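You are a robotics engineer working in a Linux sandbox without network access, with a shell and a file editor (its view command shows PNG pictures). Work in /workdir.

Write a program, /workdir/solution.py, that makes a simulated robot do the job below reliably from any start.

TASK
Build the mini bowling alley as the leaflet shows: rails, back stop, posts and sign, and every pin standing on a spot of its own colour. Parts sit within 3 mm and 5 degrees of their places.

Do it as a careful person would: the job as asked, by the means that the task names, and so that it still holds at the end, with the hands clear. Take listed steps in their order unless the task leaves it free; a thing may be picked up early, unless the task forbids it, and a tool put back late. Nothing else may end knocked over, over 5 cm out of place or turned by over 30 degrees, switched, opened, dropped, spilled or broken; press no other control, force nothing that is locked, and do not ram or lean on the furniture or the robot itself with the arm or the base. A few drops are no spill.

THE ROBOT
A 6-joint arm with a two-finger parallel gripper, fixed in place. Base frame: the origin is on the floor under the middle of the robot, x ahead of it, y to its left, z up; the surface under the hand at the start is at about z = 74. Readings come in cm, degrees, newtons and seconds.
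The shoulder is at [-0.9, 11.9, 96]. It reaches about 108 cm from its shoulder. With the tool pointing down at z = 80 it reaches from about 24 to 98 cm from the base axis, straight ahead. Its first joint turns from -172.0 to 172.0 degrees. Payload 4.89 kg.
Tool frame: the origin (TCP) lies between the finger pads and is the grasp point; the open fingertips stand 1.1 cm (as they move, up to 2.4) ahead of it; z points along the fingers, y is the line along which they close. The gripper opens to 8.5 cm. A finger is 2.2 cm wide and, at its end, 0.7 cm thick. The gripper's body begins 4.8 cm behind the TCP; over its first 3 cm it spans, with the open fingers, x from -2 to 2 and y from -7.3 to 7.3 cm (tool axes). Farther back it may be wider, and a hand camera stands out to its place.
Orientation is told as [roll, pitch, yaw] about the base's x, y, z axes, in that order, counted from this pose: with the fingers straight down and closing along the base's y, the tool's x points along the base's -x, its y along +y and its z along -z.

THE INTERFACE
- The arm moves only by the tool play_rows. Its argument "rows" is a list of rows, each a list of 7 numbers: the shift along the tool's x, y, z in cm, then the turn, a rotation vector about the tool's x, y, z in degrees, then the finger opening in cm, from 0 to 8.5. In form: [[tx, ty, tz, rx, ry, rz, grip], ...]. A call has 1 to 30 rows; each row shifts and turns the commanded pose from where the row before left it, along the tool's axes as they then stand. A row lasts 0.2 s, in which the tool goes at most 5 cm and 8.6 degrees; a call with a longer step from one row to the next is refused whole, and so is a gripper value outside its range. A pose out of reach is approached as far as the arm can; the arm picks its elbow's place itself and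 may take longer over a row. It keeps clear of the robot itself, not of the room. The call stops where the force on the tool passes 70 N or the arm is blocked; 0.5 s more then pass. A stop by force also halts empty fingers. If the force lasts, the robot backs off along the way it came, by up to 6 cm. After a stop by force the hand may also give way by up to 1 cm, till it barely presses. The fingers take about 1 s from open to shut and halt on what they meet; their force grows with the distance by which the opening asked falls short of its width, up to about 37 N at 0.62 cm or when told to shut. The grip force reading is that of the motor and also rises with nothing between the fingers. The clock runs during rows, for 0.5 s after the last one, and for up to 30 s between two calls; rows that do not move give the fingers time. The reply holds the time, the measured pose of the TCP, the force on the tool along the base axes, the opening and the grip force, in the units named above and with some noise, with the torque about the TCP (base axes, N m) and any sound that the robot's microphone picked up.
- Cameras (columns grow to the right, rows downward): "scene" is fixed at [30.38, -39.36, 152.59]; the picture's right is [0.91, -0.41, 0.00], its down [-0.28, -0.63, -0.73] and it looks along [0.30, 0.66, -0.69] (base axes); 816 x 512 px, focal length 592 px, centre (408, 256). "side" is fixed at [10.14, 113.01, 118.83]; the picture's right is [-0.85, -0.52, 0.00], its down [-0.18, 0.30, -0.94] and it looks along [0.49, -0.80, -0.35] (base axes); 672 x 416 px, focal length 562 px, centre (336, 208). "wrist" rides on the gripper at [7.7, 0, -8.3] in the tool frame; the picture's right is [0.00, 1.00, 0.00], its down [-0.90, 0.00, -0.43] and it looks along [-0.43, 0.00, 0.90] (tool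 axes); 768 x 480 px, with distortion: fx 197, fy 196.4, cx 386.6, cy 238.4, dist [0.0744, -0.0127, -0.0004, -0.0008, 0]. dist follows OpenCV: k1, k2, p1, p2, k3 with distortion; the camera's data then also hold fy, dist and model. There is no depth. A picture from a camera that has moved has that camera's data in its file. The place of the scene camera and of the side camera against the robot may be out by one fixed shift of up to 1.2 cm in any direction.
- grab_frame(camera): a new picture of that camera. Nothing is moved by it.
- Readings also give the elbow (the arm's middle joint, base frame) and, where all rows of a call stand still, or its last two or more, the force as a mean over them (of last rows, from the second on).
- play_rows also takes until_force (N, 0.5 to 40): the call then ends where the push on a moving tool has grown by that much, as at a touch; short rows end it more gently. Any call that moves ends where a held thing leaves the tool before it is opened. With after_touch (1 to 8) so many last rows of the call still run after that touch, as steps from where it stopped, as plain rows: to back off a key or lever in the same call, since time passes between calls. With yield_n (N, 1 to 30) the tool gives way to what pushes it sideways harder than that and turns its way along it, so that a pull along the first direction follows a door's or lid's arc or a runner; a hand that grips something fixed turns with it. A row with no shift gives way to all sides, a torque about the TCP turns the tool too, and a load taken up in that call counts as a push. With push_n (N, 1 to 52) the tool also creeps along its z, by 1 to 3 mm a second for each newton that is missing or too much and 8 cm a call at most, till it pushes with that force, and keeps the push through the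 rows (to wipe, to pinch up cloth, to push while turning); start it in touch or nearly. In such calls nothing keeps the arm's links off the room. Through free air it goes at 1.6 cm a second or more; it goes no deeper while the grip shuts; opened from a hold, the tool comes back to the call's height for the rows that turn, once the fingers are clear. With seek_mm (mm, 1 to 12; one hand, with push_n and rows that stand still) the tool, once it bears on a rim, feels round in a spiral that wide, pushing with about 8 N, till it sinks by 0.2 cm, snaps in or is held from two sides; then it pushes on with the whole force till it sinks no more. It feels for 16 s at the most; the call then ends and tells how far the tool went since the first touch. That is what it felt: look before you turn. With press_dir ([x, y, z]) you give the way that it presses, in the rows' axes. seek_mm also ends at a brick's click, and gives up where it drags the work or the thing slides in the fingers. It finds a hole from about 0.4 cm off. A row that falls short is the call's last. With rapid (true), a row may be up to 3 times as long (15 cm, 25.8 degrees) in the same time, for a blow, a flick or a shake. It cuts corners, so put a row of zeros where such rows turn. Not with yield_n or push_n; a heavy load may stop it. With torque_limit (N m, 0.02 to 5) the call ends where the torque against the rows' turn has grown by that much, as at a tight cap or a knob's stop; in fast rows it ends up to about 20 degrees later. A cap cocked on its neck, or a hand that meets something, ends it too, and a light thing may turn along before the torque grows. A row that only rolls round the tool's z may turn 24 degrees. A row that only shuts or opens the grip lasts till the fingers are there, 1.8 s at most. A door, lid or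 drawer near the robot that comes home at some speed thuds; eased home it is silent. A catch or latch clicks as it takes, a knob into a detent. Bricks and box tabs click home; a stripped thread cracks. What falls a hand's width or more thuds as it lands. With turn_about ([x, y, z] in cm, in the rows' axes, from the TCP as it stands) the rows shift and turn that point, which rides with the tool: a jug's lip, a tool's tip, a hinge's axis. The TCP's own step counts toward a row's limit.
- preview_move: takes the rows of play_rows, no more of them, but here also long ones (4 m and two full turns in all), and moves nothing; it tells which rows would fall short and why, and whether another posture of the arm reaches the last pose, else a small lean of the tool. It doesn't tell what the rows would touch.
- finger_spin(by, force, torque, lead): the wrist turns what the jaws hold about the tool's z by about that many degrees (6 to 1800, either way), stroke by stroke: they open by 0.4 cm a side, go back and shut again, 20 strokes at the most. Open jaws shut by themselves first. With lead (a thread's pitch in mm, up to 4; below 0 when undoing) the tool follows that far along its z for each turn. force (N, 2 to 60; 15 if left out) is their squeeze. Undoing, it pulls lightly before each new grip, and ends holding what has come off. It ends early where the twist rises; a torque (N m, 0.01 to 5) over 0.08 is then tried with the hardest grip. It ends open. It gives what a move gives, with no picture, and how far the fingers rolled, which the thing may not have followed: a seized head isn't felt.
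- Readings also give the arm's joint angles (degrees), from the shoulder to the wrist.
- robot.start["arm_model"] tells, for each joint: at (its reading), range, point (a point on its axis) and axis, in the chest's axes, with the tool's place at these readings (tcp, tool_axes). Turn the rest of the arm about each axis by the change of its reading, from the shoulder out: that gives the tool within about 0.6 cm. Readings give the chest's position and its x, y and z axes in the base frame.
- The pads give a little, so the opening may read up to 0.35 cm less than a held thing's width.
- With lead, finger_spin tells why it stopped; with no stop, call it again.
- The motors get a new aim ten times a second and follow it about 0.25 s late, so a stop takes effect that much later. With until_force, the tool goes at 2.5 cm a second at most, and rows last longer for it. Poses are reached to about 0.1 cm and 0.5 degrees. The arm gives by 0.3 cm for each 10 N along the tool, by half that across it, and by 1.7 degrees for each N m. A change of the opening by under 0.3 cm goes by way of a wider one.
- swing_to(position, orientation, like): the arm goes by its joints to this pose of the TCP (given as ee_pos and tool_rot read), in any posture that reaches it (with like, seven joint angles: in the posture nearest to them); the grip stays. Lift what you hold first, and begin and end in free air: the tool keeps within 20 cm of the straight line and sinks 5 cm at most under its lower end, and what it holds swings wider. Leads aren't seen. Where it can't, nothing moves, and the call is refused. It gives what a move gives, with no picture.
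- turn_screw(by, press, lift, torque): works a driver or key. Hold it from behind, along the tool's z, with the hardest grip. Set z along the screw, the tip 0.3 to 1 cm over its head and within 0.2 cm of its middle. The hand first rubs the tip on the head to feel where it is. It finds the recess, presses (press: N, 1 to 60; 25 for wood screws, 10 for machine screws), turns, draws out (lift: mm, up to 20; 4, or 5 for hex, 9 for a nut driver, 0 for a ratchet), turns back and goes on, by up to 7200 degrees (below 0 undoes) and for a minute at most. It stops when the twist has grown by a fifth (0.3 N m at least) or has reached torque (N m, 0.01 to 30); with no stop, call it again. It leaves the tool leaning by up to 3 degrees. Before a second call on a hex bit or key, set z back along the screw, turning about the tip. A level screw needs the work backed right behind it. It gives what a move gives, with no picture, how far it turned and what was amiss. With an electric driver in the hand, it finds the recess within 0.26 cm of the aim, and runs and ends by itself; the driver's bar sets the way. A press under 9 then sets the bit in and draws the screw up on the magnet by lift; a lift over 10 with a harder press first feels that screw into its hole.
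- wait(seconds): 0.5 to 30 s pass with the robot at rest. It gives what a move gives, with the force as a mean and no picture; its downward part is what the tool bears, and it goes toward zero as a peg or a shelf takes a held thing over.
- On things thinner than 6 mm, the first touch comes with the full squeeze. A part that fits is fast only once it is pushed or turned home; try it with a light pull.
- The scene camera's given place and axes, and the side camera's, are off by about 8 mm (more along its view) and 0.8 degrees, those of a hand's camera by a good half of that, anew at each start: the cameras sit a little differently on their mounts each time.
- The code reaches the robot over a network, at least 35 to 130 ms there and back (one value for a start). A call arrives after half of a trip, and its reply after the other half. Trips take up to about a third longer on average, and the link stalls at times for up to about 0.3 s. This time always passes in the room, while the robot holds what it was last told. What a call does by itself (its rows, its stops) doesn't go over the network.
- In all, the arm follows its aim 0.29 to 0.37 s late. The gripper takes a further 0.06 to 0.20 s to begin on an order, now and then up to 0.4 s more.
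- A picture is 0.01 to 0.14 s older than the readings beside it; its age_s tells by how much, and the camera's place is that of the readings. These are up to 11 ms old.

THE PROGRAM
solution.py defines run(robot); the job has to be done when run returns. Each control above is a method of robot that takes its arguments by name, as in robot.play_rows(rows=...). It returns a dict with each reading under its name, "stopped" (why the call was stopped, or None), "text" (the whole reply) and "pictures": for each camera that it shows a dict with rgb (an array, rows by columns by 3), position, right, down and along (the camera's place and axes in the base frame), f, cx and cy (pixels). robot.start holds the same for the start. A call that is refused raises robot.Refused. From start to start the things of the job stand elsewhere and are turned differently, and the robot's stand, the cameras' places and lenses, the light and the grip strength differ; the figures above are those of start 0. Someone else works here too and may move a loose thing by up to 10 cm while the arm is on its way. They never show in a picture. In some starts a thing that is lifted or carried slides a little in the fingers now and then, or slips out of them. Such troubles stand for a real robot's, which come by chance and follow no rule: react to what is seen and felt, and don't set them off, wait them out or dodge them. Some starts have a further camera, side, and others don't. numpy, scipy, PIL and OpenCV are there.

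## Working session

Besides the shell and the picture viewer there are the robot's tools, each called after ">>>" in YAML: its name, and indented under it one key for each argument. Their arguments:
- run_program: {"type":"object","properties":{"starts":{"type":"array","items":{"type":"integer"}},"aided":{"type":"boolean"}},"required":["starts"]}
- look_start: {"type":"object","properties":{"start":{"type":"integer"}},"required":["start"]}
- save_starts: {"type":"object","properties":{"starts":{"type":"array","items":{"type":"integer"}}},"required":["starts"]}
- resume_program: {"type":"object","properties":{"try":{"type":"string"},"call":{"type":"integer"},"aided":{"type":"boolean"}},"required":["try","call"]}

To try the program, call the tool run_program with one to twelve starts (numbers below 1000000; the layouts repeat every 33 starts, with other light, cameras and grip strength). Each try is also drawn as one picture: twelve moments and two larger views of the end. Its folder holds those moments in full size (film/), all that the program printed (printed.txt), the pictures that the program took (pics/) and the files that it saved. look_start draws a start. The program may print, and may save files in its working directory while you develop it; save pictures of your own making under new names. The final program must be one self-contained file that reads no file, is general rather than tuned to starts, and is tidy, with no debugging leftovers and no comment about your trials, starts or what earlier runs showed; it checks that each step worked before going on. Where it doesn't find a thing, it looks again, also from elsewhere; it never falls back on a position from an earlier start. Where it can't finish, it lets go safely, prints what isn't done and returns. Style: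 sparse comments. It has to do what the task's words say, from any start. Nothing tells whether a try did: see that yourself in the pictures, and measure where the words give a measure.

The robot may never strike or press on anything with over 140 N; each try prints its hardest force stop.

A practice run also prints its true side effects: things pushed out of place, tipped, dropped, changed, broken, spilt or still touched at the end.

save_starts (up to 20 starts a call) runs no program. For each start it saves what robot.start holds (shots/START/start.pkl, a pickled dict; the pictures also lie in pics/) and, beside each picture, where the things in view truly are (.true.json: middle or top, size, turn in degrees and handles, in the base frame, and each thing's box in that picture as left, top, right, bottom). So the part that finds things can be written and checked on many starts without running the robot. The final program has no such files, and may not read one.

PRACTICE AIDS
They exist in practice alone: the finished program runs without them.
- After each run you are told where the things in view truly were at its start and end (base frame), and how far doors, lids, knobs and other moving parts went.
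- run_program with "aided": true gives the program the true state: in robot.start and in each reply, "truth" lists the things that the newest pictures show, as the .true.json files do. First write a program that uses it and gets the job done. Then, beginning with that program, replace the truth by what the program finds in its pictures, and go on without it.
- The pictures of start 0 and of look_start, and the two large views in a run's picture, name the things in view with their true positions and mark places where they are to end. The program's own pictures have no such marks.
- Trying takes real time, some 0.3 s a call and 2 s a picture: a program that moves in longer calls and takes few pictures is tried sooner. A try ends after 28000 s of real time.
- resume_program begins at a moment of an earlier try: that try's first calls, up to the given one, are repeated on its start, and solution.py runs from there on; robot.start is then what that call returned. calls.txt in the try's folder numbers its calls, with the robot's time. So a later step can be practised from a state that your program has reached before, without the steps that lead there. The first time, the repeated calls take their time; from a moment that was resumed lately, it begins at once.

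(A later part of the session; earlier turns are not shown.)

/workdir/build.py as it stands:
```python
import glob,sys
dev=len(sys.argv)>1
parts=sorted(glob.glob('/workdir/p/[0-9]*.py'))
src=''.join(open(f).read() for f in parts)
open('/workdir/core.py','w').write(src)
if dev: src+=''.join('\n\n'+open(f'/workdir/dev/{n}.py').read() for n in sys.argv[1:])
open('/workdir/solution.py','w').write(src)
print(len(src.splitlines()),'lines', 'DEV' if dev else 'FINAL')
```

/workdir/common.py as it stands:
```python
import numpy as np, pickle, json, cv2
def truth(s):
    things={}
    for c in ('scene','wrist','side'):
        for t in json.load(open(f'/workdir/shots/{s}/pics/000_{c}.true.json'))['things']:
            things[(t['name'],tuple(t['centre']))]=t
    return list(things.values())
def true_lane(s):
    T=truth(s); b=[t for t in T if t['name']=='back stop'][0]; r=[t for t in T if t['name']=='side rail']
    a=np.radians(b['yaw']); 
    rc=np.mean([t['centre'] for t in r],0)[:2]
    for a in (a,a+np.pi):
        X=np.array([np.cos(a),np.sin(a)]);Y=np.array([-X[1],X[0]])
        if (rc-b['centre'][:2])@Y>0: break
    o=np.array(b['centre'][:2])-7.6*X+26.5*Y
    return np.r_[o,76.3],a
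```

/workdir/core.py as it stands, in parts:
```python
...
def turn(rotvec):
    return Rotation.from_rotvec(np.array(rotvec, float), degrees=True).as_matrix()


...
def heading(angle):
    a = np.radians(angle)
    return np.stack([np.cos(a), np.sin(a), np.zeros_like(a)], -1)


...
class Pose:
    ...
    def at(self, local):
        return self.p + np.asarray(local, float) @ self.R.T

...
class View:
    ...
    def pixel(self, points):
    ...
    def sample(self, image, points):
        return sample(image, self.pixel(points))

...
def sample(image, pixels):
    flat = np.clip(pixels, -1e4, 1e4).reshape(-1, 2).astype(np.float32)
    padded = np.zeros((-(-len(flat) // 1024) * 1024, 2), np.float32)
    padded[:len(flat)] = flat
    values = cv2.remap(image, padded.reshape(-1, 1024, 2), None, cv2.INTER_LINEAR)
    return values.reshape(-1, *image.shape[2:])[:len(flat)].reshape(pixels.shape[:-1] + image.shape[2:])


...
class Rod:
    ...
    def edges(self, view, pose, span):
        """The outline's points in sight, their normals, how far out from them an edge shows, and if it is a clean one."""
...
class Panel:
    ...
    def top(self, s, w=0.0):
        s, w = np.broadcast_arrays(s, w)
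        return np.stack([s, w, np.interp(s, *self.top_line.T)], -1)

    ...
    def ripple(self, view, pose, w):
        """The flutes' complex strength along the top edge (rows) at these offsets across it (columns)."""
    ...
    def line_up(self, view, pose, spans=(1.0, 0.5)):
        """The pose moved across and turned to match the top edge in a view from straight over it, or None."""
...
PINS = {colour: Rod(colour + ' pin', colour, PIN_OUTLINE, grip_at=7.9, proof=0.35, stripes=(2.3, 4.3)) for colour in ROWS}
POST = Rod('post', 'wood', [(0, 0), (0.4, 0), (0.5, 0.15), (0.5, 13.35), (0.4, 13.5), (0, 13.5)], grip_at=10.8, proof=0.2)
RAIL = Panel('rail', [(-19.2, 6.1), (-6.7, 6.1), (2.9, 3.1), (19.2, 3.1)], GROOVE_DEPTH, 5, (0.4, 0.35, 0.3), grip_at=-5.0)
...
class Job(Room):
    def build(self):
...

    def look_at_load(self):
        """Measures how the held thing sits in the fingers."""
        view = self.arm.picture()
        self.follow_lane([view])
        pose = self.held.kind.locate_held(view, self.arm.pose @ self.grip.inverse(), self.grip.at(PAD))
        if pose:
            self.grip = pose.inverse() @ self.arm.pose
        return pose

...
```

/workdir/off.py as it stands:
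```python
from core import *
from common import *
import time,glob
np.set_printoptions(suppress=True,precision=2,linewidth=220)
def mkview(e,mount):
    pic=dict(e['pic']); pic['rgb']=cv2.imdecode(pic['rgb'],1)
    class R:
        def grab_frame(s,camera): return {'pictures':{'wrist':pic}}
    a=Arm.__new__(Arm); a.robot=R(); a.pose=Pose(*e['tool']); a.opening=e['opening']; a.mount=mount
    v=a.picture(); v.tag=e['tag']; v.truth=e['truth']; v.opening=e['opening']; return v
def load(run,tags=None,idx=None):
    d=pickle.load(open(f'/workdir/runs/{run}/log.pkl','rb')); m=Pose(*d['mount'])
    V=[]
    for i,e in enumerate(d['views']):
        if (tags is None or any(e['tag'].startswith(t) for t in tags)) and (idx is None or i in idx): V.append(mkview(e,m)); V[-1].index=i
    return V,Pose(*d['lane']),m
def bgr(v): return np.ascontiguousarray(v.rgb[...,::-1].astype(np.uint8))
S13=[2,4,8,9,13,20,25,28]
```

>>> run_program:
  starts: [0,8]
  aided: true

```text
start 0: the program ran to its end; ended at 4371 s after 2767 calls; force stops 5, the hardest at 83 N; side effects: bl post1 on the floor; picture: runs/014_start0/film.png
truly, at the start (base frame, cm): side rail middle [71.8, 26.0, 78.2], turned -90.0 degrees; side rail middle [76.0, 26.0, 78.2], turned -90.0 degrees; back stop middle [65.0, -0.5, 79.3], turned 0.0 degrees; dowel post middle [60.0, -12.5, 81.6], turned -90.0 degrees; dowel post middle [66.0, -12.5, 81.6], turned -90.0 degrees; strike sign middle [67.3, -4.2, 77.6], turned 6.0 degrees; red bottle pin middle [48.0, 53.3, 79.1], turned -6.0 degrees; yellow bottle pin middle [62.5, 74.8, 78.2], turned -15.0 degrees; yellow bottle pin middle [55.8, 65.5, 79.1], turned -90.0 degrees; green bottle pin middle [60.5, 52.5, 79.1], turned 59.0 degrees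; green bottle pin middle [74.0, 54.4, 79.1], turned 80.0 degrees; green bottle pin middle [85.1, 59.3, 78.2], turned 179.0 degrees; blue bottle pin middle [41.3, 69.2, 78.2], turned -18.0 degrees; blue bottle pin middle [49.1, 64.3, 79.1], turned 152.0 degrees; blue bottle pin middle [84.1, 54.1, 78.2], turned 52.0 degrees; blue bottle pin middle [57.2, 57.9, 79.1], turned -145.0 degrees
truly, at the end (base frame, cm): side rail middle [41.7, 28.6, 74.8], turned -97.0 degrees; side rail middle [40.7, 26.0, 74.1], turned -93.0 degrees; back stop middle [65.0, -0.5, 79.3], turned 0.0 degrees; dowel post middle [60.0, -12.5, 81.6], turned -90.0 degrees; dowel post middle [95.0, 111.4, 0.5], turned -136.0 degrees; strike sign middle [67.3, -4.2, 77.6], turned 6.0 degrees; red bottle pin middle [57.5, 26.4, 80.5], turned -12.0 degrees; yellow bottle pin middle [59.7, 20.9, 80.5], turned 127.0 degrees; yellow bottle pin middle [55.2, 21.1, 80.5], turned 76.0 degrees; green bottle pin middle [53.0, 16.5, 80.5], turned -88.0 degrees; green bottle pin middle [74.0, 54.4, 79.1], turned 80.0 degrees; green bottle pin middle [85.1, 59.3, 78.2], turned 179.0 degrees; blue bottle pin middle [55.6, 12.4, 77.8], turned 111.0 degrees; blue bottle pin middle [43.3, 12.0, 76.0], turned -88.0 degrees; blue bottle pin middle [87.3, 54.6, 75.5], turned 97.0 degrees; blue bottle pin middle [46.5, 8.8, 76.6], turned 118.0 degrees
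array([  0.19, -12.26,   0.02]), 'at', array([ -4.37, -10.6 ,   4.11]), 'err(lane) [ 0.08 -0.72  0.23] tilt 12.0/1') open 1.75
[3758 c2701 p820] lower short 0.17 F [0.1 0.1 0.2] stopped in r
[3760 c2703 p821] load green pin ('d', array([-0.01, -0.06,  0.08]), array([-0.34, -0.55,  0.  ]), 'at', array([-4.55, -9.2 ,  3.03]), 'err(lane) [-0.03 -0.67  0.14] tilt 0.6/12') open 1.75
[3763 c2706 p821] lower short 0.25 F [0.9 0.5 1.3] stopped in r
[3781 c2717 p826] pins g(27.70,33.26) g(16.44,28.42) y*(-0.02,-0.02) y*(0.04,0.11) bL(-14.63,-18.80) r(0.08,0.41) bL(-9.91,-13.60) bL(25.64,28.24) bL(-5.80,-15.10) g(-4.45,-7.53)
[3790 c2719 p827] take green pin [-4.48 -7.59 -0.06] tilt 0 open 3.6 err(lane) [ 0.01 -0.08  0.05] tilt 0.2/0
[3802 c2726 p828] load green pin ('d', array([ 1.04, -0.  ,  1.47]), array([-0.03, -9.18, -0.  ]), 'at', array([-4.68, -7.95,  5.48]), 'err(lane) [-0.13  0.39  1.44] tilt 9.2/1') open 1.78
[3804 c2728 p828] lower short 1.40 F [1.1 0.3 0.7] stopped in r
[3806 c2730 p829] load green pin ('d', array([-0.26,  0.02,  0.9 ]), array([0.1 , 2.51, 0.  ]), 'at', array([-4.53, -9.25,  3.87]), 'err(lane) [-0.18  0.53  2.18] tilt 2.6/9') open 1.78
[3808 c2732 p829] lower short 2.26 F [-0.6 -0.1  2.1] stopped in r
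[3810 c2734 p830] load green pin ('d', array([-0.15,  0.04,  0.48]), array([0.16, 1.69, 0.  ]), 'at', array([-4.54, -9.09,  3.45]), 'err(lane) [-0.18  0.4   2.66] tilt 1.3/6') open 1.78
[3812 c2736 p830] lower short 2.56 F [-0.6 -0.5  0. ] stopped in r
[3814 c2738 p831] load green pin ('d', array([0.03, 0.01, 0.35]), array([ 0.05, -0.13, -0.  ]), 'at', array([-4.45, -8.98,  3.31]), 'err(lane) [-0.16  0.29  2.92] tilt 0.4/2') open 1.78
[3817 c2740 p831] lower short 2.87 F [-0.5 -0.1  3.1] stopped in r
[3820 c2742 p831] lower short 4.89 F [ 0.1 -0.3  0.9] stopped in r
[3833 c2753 p836] pins g(27.70,33.26) g(16.44,28.42) y*(-0.02,-0.01) y*(0.08,0.15) bL(-14.62,-18.80) r(0.11,0.44) bL(-9.88,-13.57) bL(25.64,28.24) bL(-5.78,-15.11) g(-4.39,-9.48)
pin: things are not as last seen
[3842 c2755 p837] let_go
[3851 c2765 p841] pins g(27.70,33.26) g(16.44,28.42) y*(-0.01,-0.01) y*(0.08,0.15) bL(-14.62,-18.80) r(0.08,0.44) bL(-9.88,-13.58) bL(25.64,28.24) bL(-5.78,-15.09) g(-4.35,-9.54)
[3851 c2765 p841] let_go
Not done: left rail, right rail, back stop, right post, sign, blue pin on spot 1, blue pin on spot 2, blue pin on spot 3, blue pin on spot 4, green pin on spot 5, green pin on spot 6, green pin on spot 7, red pin on spot 10
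[3855 c2767 p841] end

start 8: the program ran to its end; ended at 2556 s after 1711 calls; force stops 0; side effects: none; picture: runs/014_start8/film.png
truly, at the start (base frame, cm): side rail middle [71.8, 26.0, 78.2], turned -90.0 degrees; side rail middle [76.0, 26.0, 78.2], turned -90.0 degrees; back stop middle [65.0, -0.5, 79.3], turned 0.0 degrees; dowel post middle [60.0, -12.5, 81.6], turned -90.0 degrees; dowel post middle [66.0, -12.5, 81.6], turned -90.0 degrees; strike sign middle [65.7, -4.2, 77.6], turned 173.0 degrees; red bottle pin middle [51.7, 59.1, 79.1], turned 64.0 degrees; yellow bottle pin middle [70.2, 73.3, 75.5], turned 177.0 degrees; yellow bottle pin middle [57.4, 58.2, 79.1], turned 176.0 degrees; green bottle pin middle [46.8, 75.5, 75.5], turned 2.0 degrees; green bottle pin middle [65.1, 61.4, 79.1], turned -70.0 degrees; green bottle pin middle [71.7, 54.4, 79.1], turned -13.0 degrees; blue bottle pin middle [47.7, 51.7, 79.1], turned -11.0 degrees; blue bottle pin middle [52.5, 67.6, 79.1], turned 88.0 degrees; blue bottle pin middle [80.8, 55.3, 78.3], turned 130.0 degrees; blue bottle pin middle [60.4, 51.2, 79.1], turned -76.0 degrees
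truly, at the end (base frame, cm): side rail middle [45.9, 29.2, 75.6], turned -88.0 degrees; side rail middle [42.2, 25.9, 74.1], turned -88.0 degrees; back stop middle [65.0, -0.5, 79.3], turned 0.0 degrees; dowel post middle [50.3, -1.7, 76.1], turned -9.0 degrees; dowel post middle [66.1, -12.5, 81.6], turned -91.0 degrees; strike sign middle [65.7, -4.2, 77.6], turned 173.0 degrees; red bottle pin middle [57.2, 24.0, 80.5], turned -155.0 degrees; yellow bottle pin middle [70.2, 73.3, 75.5], turned 177.0 degrees; yellow bottle pin middle [59.8, 20.9, 80.5], turned 118.0 degrees; green bottle pin middle [46.8, 75.5, 75.5], turned 2.0 degrees; green bottle pin middle [65.1, 61.4, 79.1], turned -70.0 degrees; green bottle pin middle [71.7, 54.4, 79.1], turned -14.0 degrees; blue bottle pin middle [50.8, 11.8, 77.8], turned -172.0 degrees; blue bottle pin middle [57.1, 16.9, 80.5], turned -91.0 degrees; blue bottle pin middle [55.7, 13.9, 80.5], turned 51.0 degrees; blue bottle pin middle [58.1, 12.1, 80.5], turned 33.0 degrees
rt 0.14 F [-0.   0.3  0.6] stopped in r
Traceback (most recent call last):
  File "solution.py", line 1655, in run
    try: _run(_Count(robot))
         ~~~~^^^^^^^^^^^^^^^
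  File "solution.py", line 1572, in run
    job.build()
    ~~~~~~~~~^^
  File "solution.py", line 1125, in build
    self.work_on(stage)
    ~~~~~~~~~~~~^^^^^^^
  File "solution.py", line 1148, in work_on
    step(self.empty(stage))
    ~~~~^^^^^^^^^^^^^^^^^^^
  File "solution.py", line 1627, in g
    try: r = f(self, *a, **k)
             ~^^^^^^^^^^^^^^^
  File "solution.py", line 1536, in set_pin
    self.look_at_pins(pin.middle)
    ~~~~~~~~~~~~~~~~~^^^^^^^^^^^^
  File "solution.py", line 1627, in g
    try: r = f(self, *a, **k)
             ~^^^^^^^^^^^^^^^
  File "solution.py", line 1236, in look_at_pins
    self.things = update_pins(views, self.lane, Pose(point), (50, 50), self.things)
                  ~~~~~~~~~~~^^^^^^^^^^^^^^^^^^^^^^^^^^^^^^^^^^^^^^^^^^^^^^^^^^^^^^
  File "solution.py", line 900, in update_pins
    found = search_rods(views, lane, frame, size, kind, lacking, sure)
  File "solution.py", line 875, in search_rods
    thing.pose, support = fit_at_rest(views, thing)
                          ~~~~~~~~~~~^^^^^^^^^^^^^^
  File "solution.py", line 841, in fit_at_rest
    return thing.kind.fit(views, thing.pose, (2, 2, leeway, 5 * leeway, 5 * leeway))
           ~~~~~~~~~~~~~~^^^^^^^^^^^^^^^^^^^^^^^^^^^^^^^^^^^^^^^^^^^^^^^^^^^^^^^^^^^
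  File "solution.py", line 630, in fit
    points, normals, offsets, clean = self.all_edges(views, pose, span)
                                      ~~~~~~~~~~~~~~^^^^^^^^^^^^^^^^^^^
  File "solution.py", line 623, in all_edges
    return [np.concatenate(column) for column in zip(*(self.edges(view, pose, span) for view in views))]
                                                 ~~~^^^^^^^^^^^^^^^^^^^^^^^^^^^^^^^^^^^^^^^^^^^^^^^^^^^
  File "solution.py", line 623, in <genexpr>
    return [np.concatenate(column) for column in zip(*(self.edges(view, pose, span) for view in views))]
                                                       ~~~~~~~~~~^^^^^^^^^^^^^^^^^^
  File "solution.py", line 613, in edges
    paint = sample(view.paint(self.colour), pixels)
  File "solution.py", line 237, in sample
    values = cv2.remap(image, padded.reshape(-1, 1024, 2), None, cv2.INTER_LINEAR)
cv2.error: OpenCV(4.12.0) /io/opencv/modules/imgproc/src/imgwarp.cpp:1703: error: (-215:Assertion failed) !_map1.empty() in function 'remap'


[2352 c1711 p562] end
```

```bash
cd /workdir && cp p/70_job.py v/job_v1.py && sed 's/array//g' runs/014_start8/printed.txt | head -60 | cut -c1-230
```

```text
[103 c59 p29] stock bl bl bl bl grL gr gr yeL ye re ra ra ba po po si
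[103 c59 p29] lane [57.41 25.98 76.31] -0.01
[119 c62 p30] panel rail True [14.49 -0.25 -1.32] [-0.09  0.09 90.01] err(lane) [ 0.1  -0.27 -0.17] tilt 0.1/0 dyaw 0.0
[119 c62 p30] take rail [14.49 -0.25 -1.32] tilt 0 open 2.0 err(lane) [ 0.1  -0.27 -0.17] tilt 0.1/0 dyaw 0.0
[129 c68 p31] load rail ('d', ([ 0.78, -0.  , -0.18]), ([  0.  , -11.12,   0.  ]), 'at', ([-9.81,  1.56,  1.81]), 'err(lane) [ 0.01 -0.04 -0.49] tilt 11.0/0 dyaw -0.0') open 0.27
[135 c71 p31] lower short -0.44 F [-0.5 -4.1  2.8] 
[138 c72 p32] load rail ('d', ([ 1.05, -0.  , -1.42]), ([ -0.  , -11.56,   0.  ]), 'at', ([-9.77,  1.83, -2.73]), 'err(lane) [ 0.04  0.18 -2.53] tilt 12.0/2 dyaw 0.1') open 0.27
[148 c77 p33] panel rail True [-9.75  2.59 -4.32] [ 5.88 -5.63 89.24] err(lane) [ 0.07  0.78 -3.38] tilt 7.3/0 dyaw -0.6
[148 c77 p33] take rail [-9.75  2.59 -4.32] tilt 0 open 2.0 err(lane) [ 0.07  0.78 -3.38] tilt 7.3/0 dyaw -0.6
rail: the hand met something on its way in
[154 c81 p33] let_go
[207 c131 p57] stock bl bl bl bl grL gr gr yeL ye re ra ra ba po po si
[214 c133 p58] panel rail True [-7.9   0.21 -0.96] [ 0.96 -0.91 92.87] err(lane) [ 0.21 -0.58 -0.  ] tilt 1.2/6 dyaw 0.9
[214 c133 p58] take rail [-7.9   0.21 -0.96] tilt 0 open 2.0 err(lane) [ 0.21 -0.58 -0.  ] tilt 1.2/6 dyaw 0.9
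[224 c139 p59] load rail ('d', ([ 0.77,  0.  , -0.17]), ([  0. , -11.2,  -0. ]), 'at', ([-9.63,  1.65,  1.8 ]), 'err(lane) [-0.03 -0.37 -0.3 ] tilt 11.4/1 dyaw 0.1') open 0.28
[230 c142 p59] lower short -0.45 F [ 0.1 -1.2  3.9] 
[233 c143 p60] load rail ('d', ([ 1.04,  0.  , -2.11]), ([  0.  , -11.56,  -0.  ]), 'at', ([-9.75,  1.98, -3.4 ]), 'err(lane) [-0.04 -0.09 -3.41] tilt 12.1/0 dyaw 0.0') open 0.28
[244 c148 p61] panel rail True [-10.24   2.23  -6.35] [ 7.91 -7.74 90.23] err(lane) [-0.12 -0.72 -4.94] tilt 10.0/0 dyaw -0.5
[244 c148 p61] take rail [-10.24   2.23  -6.35] tilt 0 open 2.0 err(lane) [-0.12 -0.72 -4.94] tilt 10.0/0 dyaw -0.5
rail: the hand met something on its way in
[249 c152 p61] let_go
[303 c202 p85] stock bl bl bl bl grL gr gr yeL ye re ra ba po po si
[310 c204 p86] panel rail True [18.68  1.42 -0.88] [ 0.28 -0.28 89.97] err(lane) [0.09 1.38 0.28] tilt 0.4/0 dyaw -0.0
[310 c204 p86] take rail [18.68  1.42 -0.88] tilt 0 open 2.0 err(lane) [0.09 1.38 0.28] tilt 0.4/0 dyaw -0.0
[322 c210 p87] load rail ('d', ([ 0.77, -0.  , -1.78]), ([ -0.  , -11.08,   0.  ]), 'at', ([-9.86,  1.57,  0.34]), 'err(lane) [-0.04  1.64 -1.46] tilt 11.4/3 dyaw -0.2') open 0.27
[330 c213 p87] lower short -0.51 F [ 0.2 -1.2  1.8] 
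[332 c214 p88] load rail ('d', ([ 0.98, -0.  , -0.8 ]), ([-0.  , -8.08,  0.  ]), 'at', ([-9.8 ,  1.95, -2.15]), 'err(lane) [-1.39 -1.54  0.78] tilt 8.7/90 dyaw -3.1') open 0.27
[345 c221 p90] panel rail False [-8.76  1.83 -0.36] [-2.66  2.25 92.85] err(lane) [ 0.14 -1.43  2.2 ] tilt 3.1/54 dyaw 0.9
rail: it does not show in its place
[345 c221 p90] let_go
[397 c271 p114] stock bl bl bl bl grL gr gr yeL ye re ba po po si
rail: not found
[397 c271 p114] let_go
[449 c321 p138] stock bl bl bl bl grL gr gr yeL ye re ba po po si
rail: not found
[449 c321 p138] let_go
[513 c371 p162] stock bl bl bl bl grL gr gr yeL ye re ba po po si
post: things are not as last seen
[520 c373 p163] let_go
[578 c423 p187] stock bl bl bl bl grL gr gr yeL ye re ba po po si
[587 c425 p188] take post [  2.66 -38.56  -1.42] tilt 0 open 2.8 err(lane) [ 0.07 -0.08  0.04] tilt 0.0/0
[600 c432 p189] load post ('d', ([ 0.22,  0.02, -0.08]), ([ 0.03, -1.14, -0.  ]), 'at', ([ -6.97, -20.21,   7.86]), 'err(lane) [ 0.04 -0.01 -0.08] tilt 1.1/0') open 1.00
[605 c436 p189] lower short -0.10 F [ 1.  -0.1  1.6] stopped in r
[609 c440 p190] take post [  8.57 -38.38  -1.42] tilt 0 open 2.8 err(lane) [0.01 0.1  0.04] tilt 0.2/0
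[618 c446 p191] load post ('d', ([0.09, 0.01, 0.09]), ([-0.09, -0.66, -0.  ]), 'at', ([  6.96, -20.01,   8.08]), 'err(lane) [0.06 0.03 0.14] tilt 0.6/0') open 0.96
[630 c456 p192] load post ('d', ([-0.02, -0.02,  0.1 ]), ([-0.14, -0.08,  0.  ]), 'at', ([  6.98, -19.76,   8.04]), 'err(lane) [0.01 0.11 0.2 ] tilt 0.2/1') open 0.96
[648 c472 p193] load post ('d', ([-0.04, -0.01,  0.04]), ([-0.06,  0.02, -0.  ]), 'at', ([  6.87, -20.07,   7.96]), 'err(lane) [-0.01  0.1   0.22] tilt 0.1/1') open 0.96
post: it does not go into its hole
[689 c515 p193] let_go
[696 c520 p193] lower short 0.01 F [ 0.4  0.2 -0.4] stopped in r
[751 c571 p217] stock bl bl bl bl grL gr gr yeL ye re po* ba po si
[759 c573 p218] take post [  8.59 -38.33  -1.42] tilt 0 open 2.8 err(lane) [0.01 0.14 0.04] tilt 0.1/0
[767 c579 p219] load post ('d', ([0.06, 0.01, 0.11]), ([-0.03, -0.56,  0.  ]), 'at', ([  6.86, -20.1 ,   7.9 ]), 'err(lane) [-0.01  0.13  0.16] tilt 0.5/0') open 0.96
[779 c589 p220] load post ('d', ([-0.04, -0.02,  0.06]), ([-0.11,  0.04,  0.  ]), 'at', ([  6.94, -19.76,   8.08]), 'err(lane) [0.01 0.11 0.24] tilt 0.5/1') open 0.96
[797 c605 p221] load post ('d', ([-0.01, -0.  ,  0.08]), ([-0.01, -0.12,  0.  ]), 'at', ([  6.88, -20.03,   8.07]), 'err(lane) [0.02 0.11 0.23] tilt 0.4/1') open 0.96
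post: it does not go into its hole
[844 c648 p221] let_go
[851 c653 p221] lower short -0.15 F [ 0.  -0.6  0.9] stopped in r
[903 c704 p245] stock bl bl bl bl grL gr gr yeL ye re po* ba po si
[910 c706 p246] take post [  8.58 -38.35  -1.42] tilt 0 open 2.8 err(lane) [0.02 0.11 0.04] tilt 0.3/0
```

```bash
cd /workdir
cat >> off.py <<'E'
_D={}
def raw(run):
    if run not in _D: _D[run]=pickle.load(open(f'/workdir/runs/{run}/log.pkl','rb'))
    return _D[run]
def get(run,i):
    d=raw(run); e=d['views'][i]; v=mkview(e,Pose(*d['mount'])); v.index=i; v.e=e
    v.guess=Pose(*e['pose']) if 'pose' in e else None
    return v
def tagged(run,tag,kind=''):
    return [i for i,e in enumerate(raw(run)['views']) if e['tag']==tag and kind in e.get('kind','')]
def mosaic(ims,cols=2,name='v/a.png'):
    ims=list(ims)+[np.zeros_like(ims[0])]*(-len(ims)%cols)
    cv2.imwrite('/workdir/'+name,np.vstack([np.hstack(ims[i:i+cols]) for i in range(0,len(ims),cols)]))
def dots(im,v,pts,col=(0,0,255),K=1,o=(0,0)):
    for a in v.pixel(np.reshape(pts,(-1,3))): cv2.circle(im,(int(round((a[0]-o[0]+.5)*K-.5)),int(round((a[1]-o[1]+.5)*K-.5))),1,col,-1)
    return im
def crop(v,x,y,w,h,K): return cv2.resize(bgr(v)[y:y+h,x:x+w],None,fx=K,fy=K,interpolation=cv2.INTER_CUBIC)
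E
cat > t12.py <<'E'
from off import *
ims=[]
for run,i in (('014_start8',29),('014_start8',30),('014_start8',31),('014_start0',30)):
    v=get(run,i); im=bgr(v); dots(im,v,v.guess.at(RAIL.top(np.arange(-19.2,19.3,3.2),0.6))); ims.append(im)
mosaic(ims)
E
python t12.py
```

```text
(no output)
```

View /workdir/v/a.png

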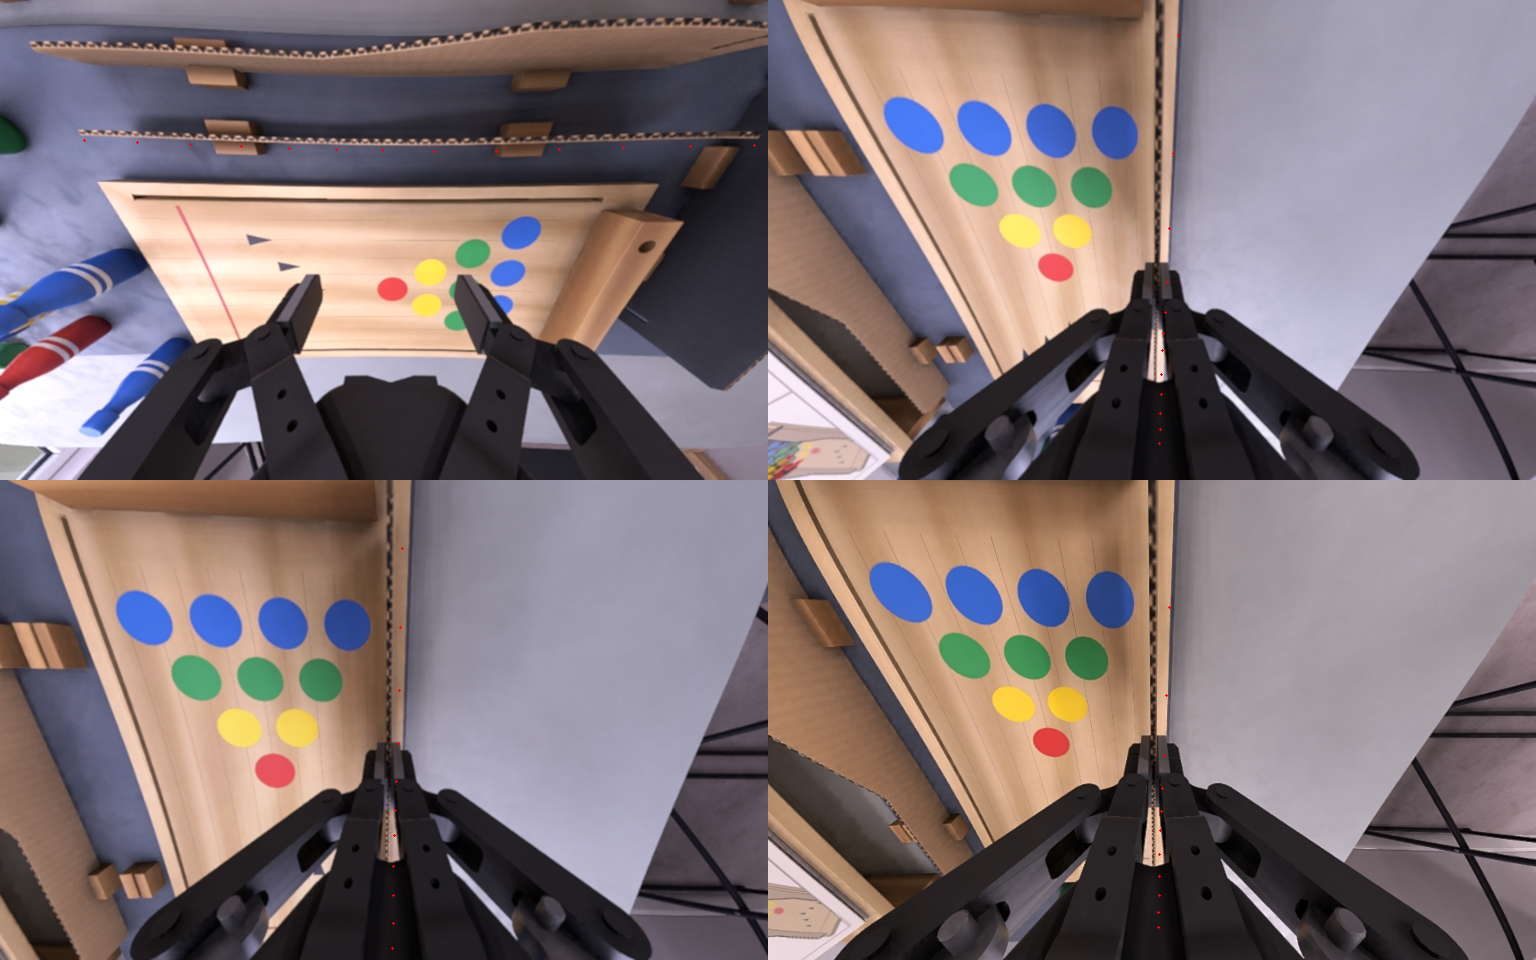

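```bash
cd /workdir && cat > t12.py <<'E'
from off import *
o,a=true_lane(8); L=Pose(o)
def strip(v,pose,kind,w=0.6):
    s=np.arange(-kind.half-0.8,kind.half+0.8,0.027); ws=np.arange(-w,w,0.027)
    return np.ascontiguousarray(v.sample(v.rgb,pose.at(kind.top(s[None,:],ws[:,None])))[...,::-1].astype(np.uint8))
ims=[]
for run in ('014_start8','014_start0'):
    v=get(run,29); pose=Pose([71.8,26.0,75.15],turn(90*Z)); pose=RAIL.line_up(v,pose); ims.append(strip(v,pose,RAIL))
    s,r,seen=RAIL.ripple(v,pose,np.arange(-0.3,0.31,0.075))
    r=r@np.tanh(np.arange(-0.3,0.31,0.075)/0.06)
    z=np.convolve(r,np.hanning(24),'same')[::16]
    print(np.round(s[::16],1)); print(np.round(np.unwrap(np.angle(z))/2/np.pi,2)); print(np.round(np.abs(z)))
    # side rectification of the neighbour
    S=np.arange(-20,20,0.027); H=np.arange(7,-0.5,-0.027)
    p2=Pose([76.0,26.0,75.15],turn(90*Z)); P=p2.at(np.stack(np.broadcast_arrays(S[None],0.15,H[:,None]),-1))
    im=np.ascontiguousarray(v.sample(v.rgb,P)[...,::-1].astype(np.uint8))
    for x in np.arange(-19.2,19.3,0.8): cv2.circle(im,(int((x+20)/0.027),int((7-RAIL.top(x)[2])/0.027)),2,(0,0,255),-1)
    ims.append(im[:,:ims[0].shape[1]])
    v=get(run,30); ims.append(strip(v,v.guess,RAIL))
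W=min(i.shape[1] for i in ims)
cv2.imwrite('v/a.png',np.vstack([i[:,:W] for i in ims]))
E
python t12.py
```

```text
[-18.9 -17.4 -15.8 -14.3 -12.8 -11.3  -9.7  -8.2  -6.7  -5.1  -3.6  -2.1  -0.5   1.    2.5   4.    5.6   7.1   8.6  10.2  11.7  13.2  14.8  16.3  17.8]
[-0.3  -0.76 -1.17 -1.17 -1.1  -1.08 -1.11 -1.12 -1.32 -0.99 -1.02 -0.78 -0.69 -0.75 -0.44 -0.49 -0.41 -0.39 -0.45 -0.45 -0.52 -0.41 -0.33 -0.19 -0.17]
[ 1.  5.  3.  1.  4.  4.  7.  5.  3.  6.  4.  6.  4.  5. 11.  7.  2.  4.  8.  3. 10.  4.  5.  7.  6.]
[-18.9 -17.4 -15.8 -14.3 -12.8 -11.3  -9.7  -8.2  -6.7  -5.1  -3.6  -2.1  -0.5   1.    2.5   4.    5.6   7.1   8.6  10.2  11.7  13.2  14.8  16.3  17.8]
[-0.32 -0.67 -1.02 -0.91 -1.01 -0.99 -1.02 -1.01 -1.06 -0.86 -0.95 -0.76 -0.74 -0.93 -1.43 -1.55 -1.52 -1.51 -1.31 -1.5  -1.52 -1.53 -1.52 -1.51 -1.56]
[6. 4. 5. 5. 5. 4. 5. 4. 5. 9. 4. 3. 0. 3. 8. 8. 4. 4. 6. 4. 2. 4. 4. 4. 3.]
```

View /workdir/v/a.png

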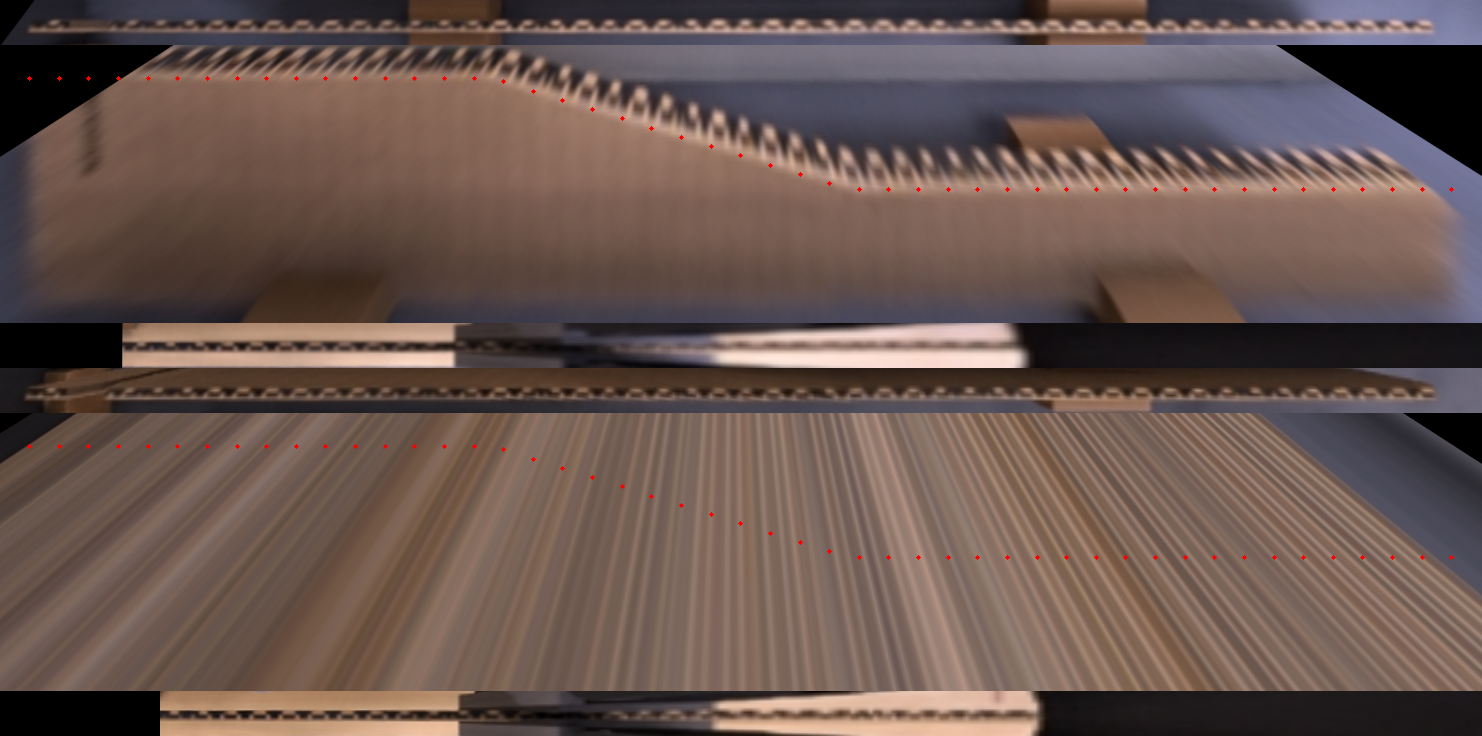

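```bash
cd /workdir && sed 's/array//g' runs/014_start8/printed.txt | grep -n -A14 "take blue" | head -40 | cut -c1-200; grep -c "lane moved" runs/014_start*/printed.txt; sed -n '447,452p' runs/014_start8/calls.txt | cut -c1-250; cat > t12.py <<'E'
from off import *
ims=[]
P=tagged('014_start8','look_at_load','pin'); Q=tagged('014_start0','look_at_load','green'); print(P[:10],Q[-6:])
for run,i in (('014_start8',189),('014_start8',191),('014_start8',P[0]),('014_start8',P[1]),('014_start0',Q[0]),('014_start0',828)):
    v=get(run,i); K=2; o=(256,130); im=crop(v,*o,256,250,K)
    kind=POST if 'post' in v.e['kind'] else PINS[v.e['kind'].split()[0]]
    pts,n,off,cl=kind.edges(v,v.guess,0.45); dots(im,v,v.guess.at(pts),(0,0,255),K,o)
    if kind is POST:
        L=Pose(*raw(run)['lane'])
        for x in (-7,7): dots(im,v,L.at(np.array([x,-20,3])+0.54*heading(np.arange(0,360,45))),(0,255,0),K,o)
    ims.append(im)
mosaic(ims,3)
E
python t12.py
```

```text
76:[1212 c972 p302] take blue pin [ 2.96 25.12 -1.42] tilt 0 open 3.6 err(lane) [-0.   -0.06  0.03] tilt 0.7/0
77-[1221 c979 p303] load blue pin ('d', ([ 2.22,  0.2 , -0.25]), ([  0.87, -17.21,   0.14]), 'at', ([ -6.83, -10.6 ,   3.73]), 'err(lane) [-0.16  1.03 -0.49] tilt 17.1/1') open 1.77
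78-[1226 c982 p303] lower short -0.38 F [ 0.5 -0.1 -0.5] stopped in r
79-[1241 c993 p308] pins b(-9.70,25.66) b(23.45,29.34) b(-4.94,41.70) gL(-10.53,45.33) g(14.32,28.43) g(7.69,35.43) yL(12.62,43.12) y(-0.00,32.28) r(-5.76,33.15) bL(-6.51,-13.95)
80:[1247 c995 p309] take blue pin [ -6.47 -13.99   1.68] tilt 45 open 3.6 err(lane) [-0.04 -0.07 -0.07] tilt 89.5/90
81-[1258 c1001 p310] load blue pin ('d', ([ 1.27,  0.16, -0.13]), ([ 0.73, -7.82, -0.11]), 'at', ([ -7.65, -12.08,   3.88]), 'err(lane) [-0.59  0.53 -0.2 ] tilt 7.7/1') open 1.83
82-[1261 c1004 p310] lower short -0.21 F [-0.6  0.1 -0.1] stopped in r
83-[1278 c1015 p315] pins b(-9.70,25.66) b(23.45,29.34) b(-4.94,41.70) gL(-10.53,45.33) g(14.32,28.43) g(7.69,35.43) yL(12.62,43.12) y(-0.00,32.28) r(-5.76,33.15) b(-5.56,-13.79)
84:[1283 c1017 p316] take blue pin [ -5.57 -13.72  -0.01] tilt 0 open 3.6 err(lane) [0.03 0.06 0.05] tilt 0.2/0
85-[1291 c1023 p317] load blue pin ('d', ([ 2.17,  0.04, -0.41]), ([  0.02, -17.58,   0.01]), 'at', ([ -7.75, -14.78,   3.46]), 'err(lane) [-0.39 -0.8  -0.68] tilt 17.6/0') open 1.84
86-[1294 c1026 p317] lower short -0.63 F [-0.2 -0.4 -0.3] 
87-[1296 c1028 p318] load blue pin ('d', ([-0.07, -0.01,  0.51]), ([-0.15,  0.34,  0.  ]), 'at', ([ -6.65, -12.82,   3.44]), 'err(lane) [-0.25 -0.57 -0.3 ] tilt 0.4/18') open 1.84
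88-[1299 c1031 p318] lower short -0.18 F [-0.5  0.3  1.4] stopped in r
89-[1314 c1042 p323] pins b(-9.70,25.66) b(23.45,29.34) b(-4.94,41.70) gL(-10.53,45.33) g(14.32,28.43) g(7.69,35.43) yL(12.62,43.12) y(-0.00,32.28) r(-5.76,33.15)
90:[1319 c1044 p324] take blue pin [-9.71 25.65 -1.43] tilt 0 open 3.6 err(lane) [ 0.01 -0.07  0.03] tilt 0.2/0
91-[1331 c1051 p325] load blue pin None open 1.77
92-[1337 c1054 p325] lower short -0.24 F [-0.5 -0.4  1. ] stopped in r
93-[1350 c1065 p330] pins b(23.45,29.34) b(-4.94,41.70) gL(-10.53,45.33) g(14.32,28.43) g(7.69,35.43) yL(12.62,43.12) y(-0.00,32.28) r(-5.76,33.15) bL(-7.19,-9.94)
94:[1355 c1067 p331] take blue pin [-4.97 41.62 -1.38] tilt 0 open 3.6 err(lane) [-0.03 -0.01  0.08] tilt 0.3/0
95-[1368 c1074 p332] load blue pin ('d', ([ 2.27,  0.01, -0.43]), ([ -0.1 , -18.43,   0.01]), 'at', ([ -3.4 , -14.9 ,   3.39]), 'err(lane) [-0.41 -0.76 -0.67] tilt 18.5/0') open 1.86
96-[1371 c1077 p332] lower short -0.65 F [-0.6 -0.2  0.4] 
97-[1373 c1079 p333] load blue pin ('d', ([-0.03,  0.04,  0.22]), ([ 0.01, -0.27, -0.  ]), 'at', ([ -2.14, -12.87,   3.12]), 'err(lane) [-0.21 -0.58 -0.63] tilt 0.3/18') open 1.86
98-[1376 c1082 p333] lower short -0.46 F [0.1 0.4 0.7] stopped in r
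99-[1393 c1093 p338] pins b(23.45,29.34) gL(-10.53,45.33) g(14.32,28.43) g(7.69,35.43) yL(12.62,43.12) y(-0.00,32.28) r(-5.76,33.15) bL(-7.23,-9.92) bL(-5.80,-9.45)
100:[1399 c1095 p339] take blue pin [23.55 29.31 -2.38] tilt 15 open 3.6 err(lane) [ 0.17  0.   -0.12] tilt 0.2/0
101-[1407 c1101 p340] load blue pin ('d', ([1.82, 0.12, 1.75]), ([  0.54, -17.26,   0.1 ]), 'at', ([ -2.32, -11.09,   5.76]), 'err(lane) [-0.08  0.73  1.63] tilt 17.2/0') open 1.86
102-[1409 c1103 p340] lower short 1.48 F [0.7 0.  0.4] stopped in r
103-[1411 c1105 p341] load blue pin ('d', ([-0.43, -0.03,  0.97]), ([-0.07,  4.2 ,  0.  ]), 'at', ([ -2.23, -13.32,   4.02]), 'err(lane) [-0.13  1.06  2.26] tilt 4.2/17') open 1.86
104-[1414 c1107 p341] lower short 2.41 F [-0.7  0.4  0.9] stopped in r
105-[1416 c1109 p342] load blue pin ('d', ([-0.15,  0.07,  0.21]), ([ 0.43,  2.11, -0.  ]), 'at', ([ -2.35, -13.06,   3.19]), 'err(lane) [-0.09  0.95  2.45] tilt 1.9/15') open 1.79
106-[1418 c1111 p342] lower short 2.61 F [-0.1  0.7  0.4] stopped in r
107-[1420 c1113 p343] load blue pin ('d', ([ 0.02,  0.05, -0.05]), ([0.31, 0.47, 0.  ]), 'at', ([ -2.3 , -12.79,   2.85]), 'err(lane) [-0.17  0.98  2.41] tilt 0.2/13') open 1.81
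108-[1422 c1115 p343] lower short 2.56 F [0.4 0.1 3.3] stopped in r
109-[1424 c1117 p343] lower short 4.56 F [-0.1  0.1  0.3] stopped in r
110-[1437 c1128 p348] pins gL(-10.53,45.33) g(14.32,28.43) g(7.69,35.43) yL(12.62,43.12) y(-0.00,32.28) r(-5.76,33.15) bL(-7.17,-9.92) bL(-5.80,-9.36) b(-2.08,-14.69) b*(0.00,-0.00)
111-pin: things are not as last seen
112-[1442 c1130 p349] let_go
113-[1454 c1140 p353] pins gL(-10.53,45.33) g(14.32,28.43) g(7.69,35.43) yL(12.62,43.12) y(-0.00,32.28) r(-5.76,33.15) bL(-7.22,-9.96) bL(-5.84,-9.45) b(8.95,-12.55) b(-2.08,-14.69)
114:[1459 c1142 p354] take blue pin [ -2.23 -14.67  -0.04] tilt 0 open 3.6 err(lane) [-0.12  0.09  0.02] tilt 0.3/0
115-[1466 c1148 p355] load blue pin ('d', ([ 1.85, -0.  ,  0.71]), ([  0.  , -15.08,   0.  ]), 'at', ([ -3.82, -13.85,   4.69]), 'err(lane) [-0.54 -0.29  0.5 ] tilt 15.3/0') open 1.82
runs/014_start0/printed.txt:0
runs/014_start8/printed.txt:0
447 661.3 s play_rows
448 663.1 s play_rows
449 664.2 s play_rows
450 666.0 s play_rows
451 667.1 s play_rows
452 668.9 s play_rows
[302, 309, 316, 317, 324, 331, 332, 339, 340, 341] [819, 820, 827, 828, 829, 830]
```

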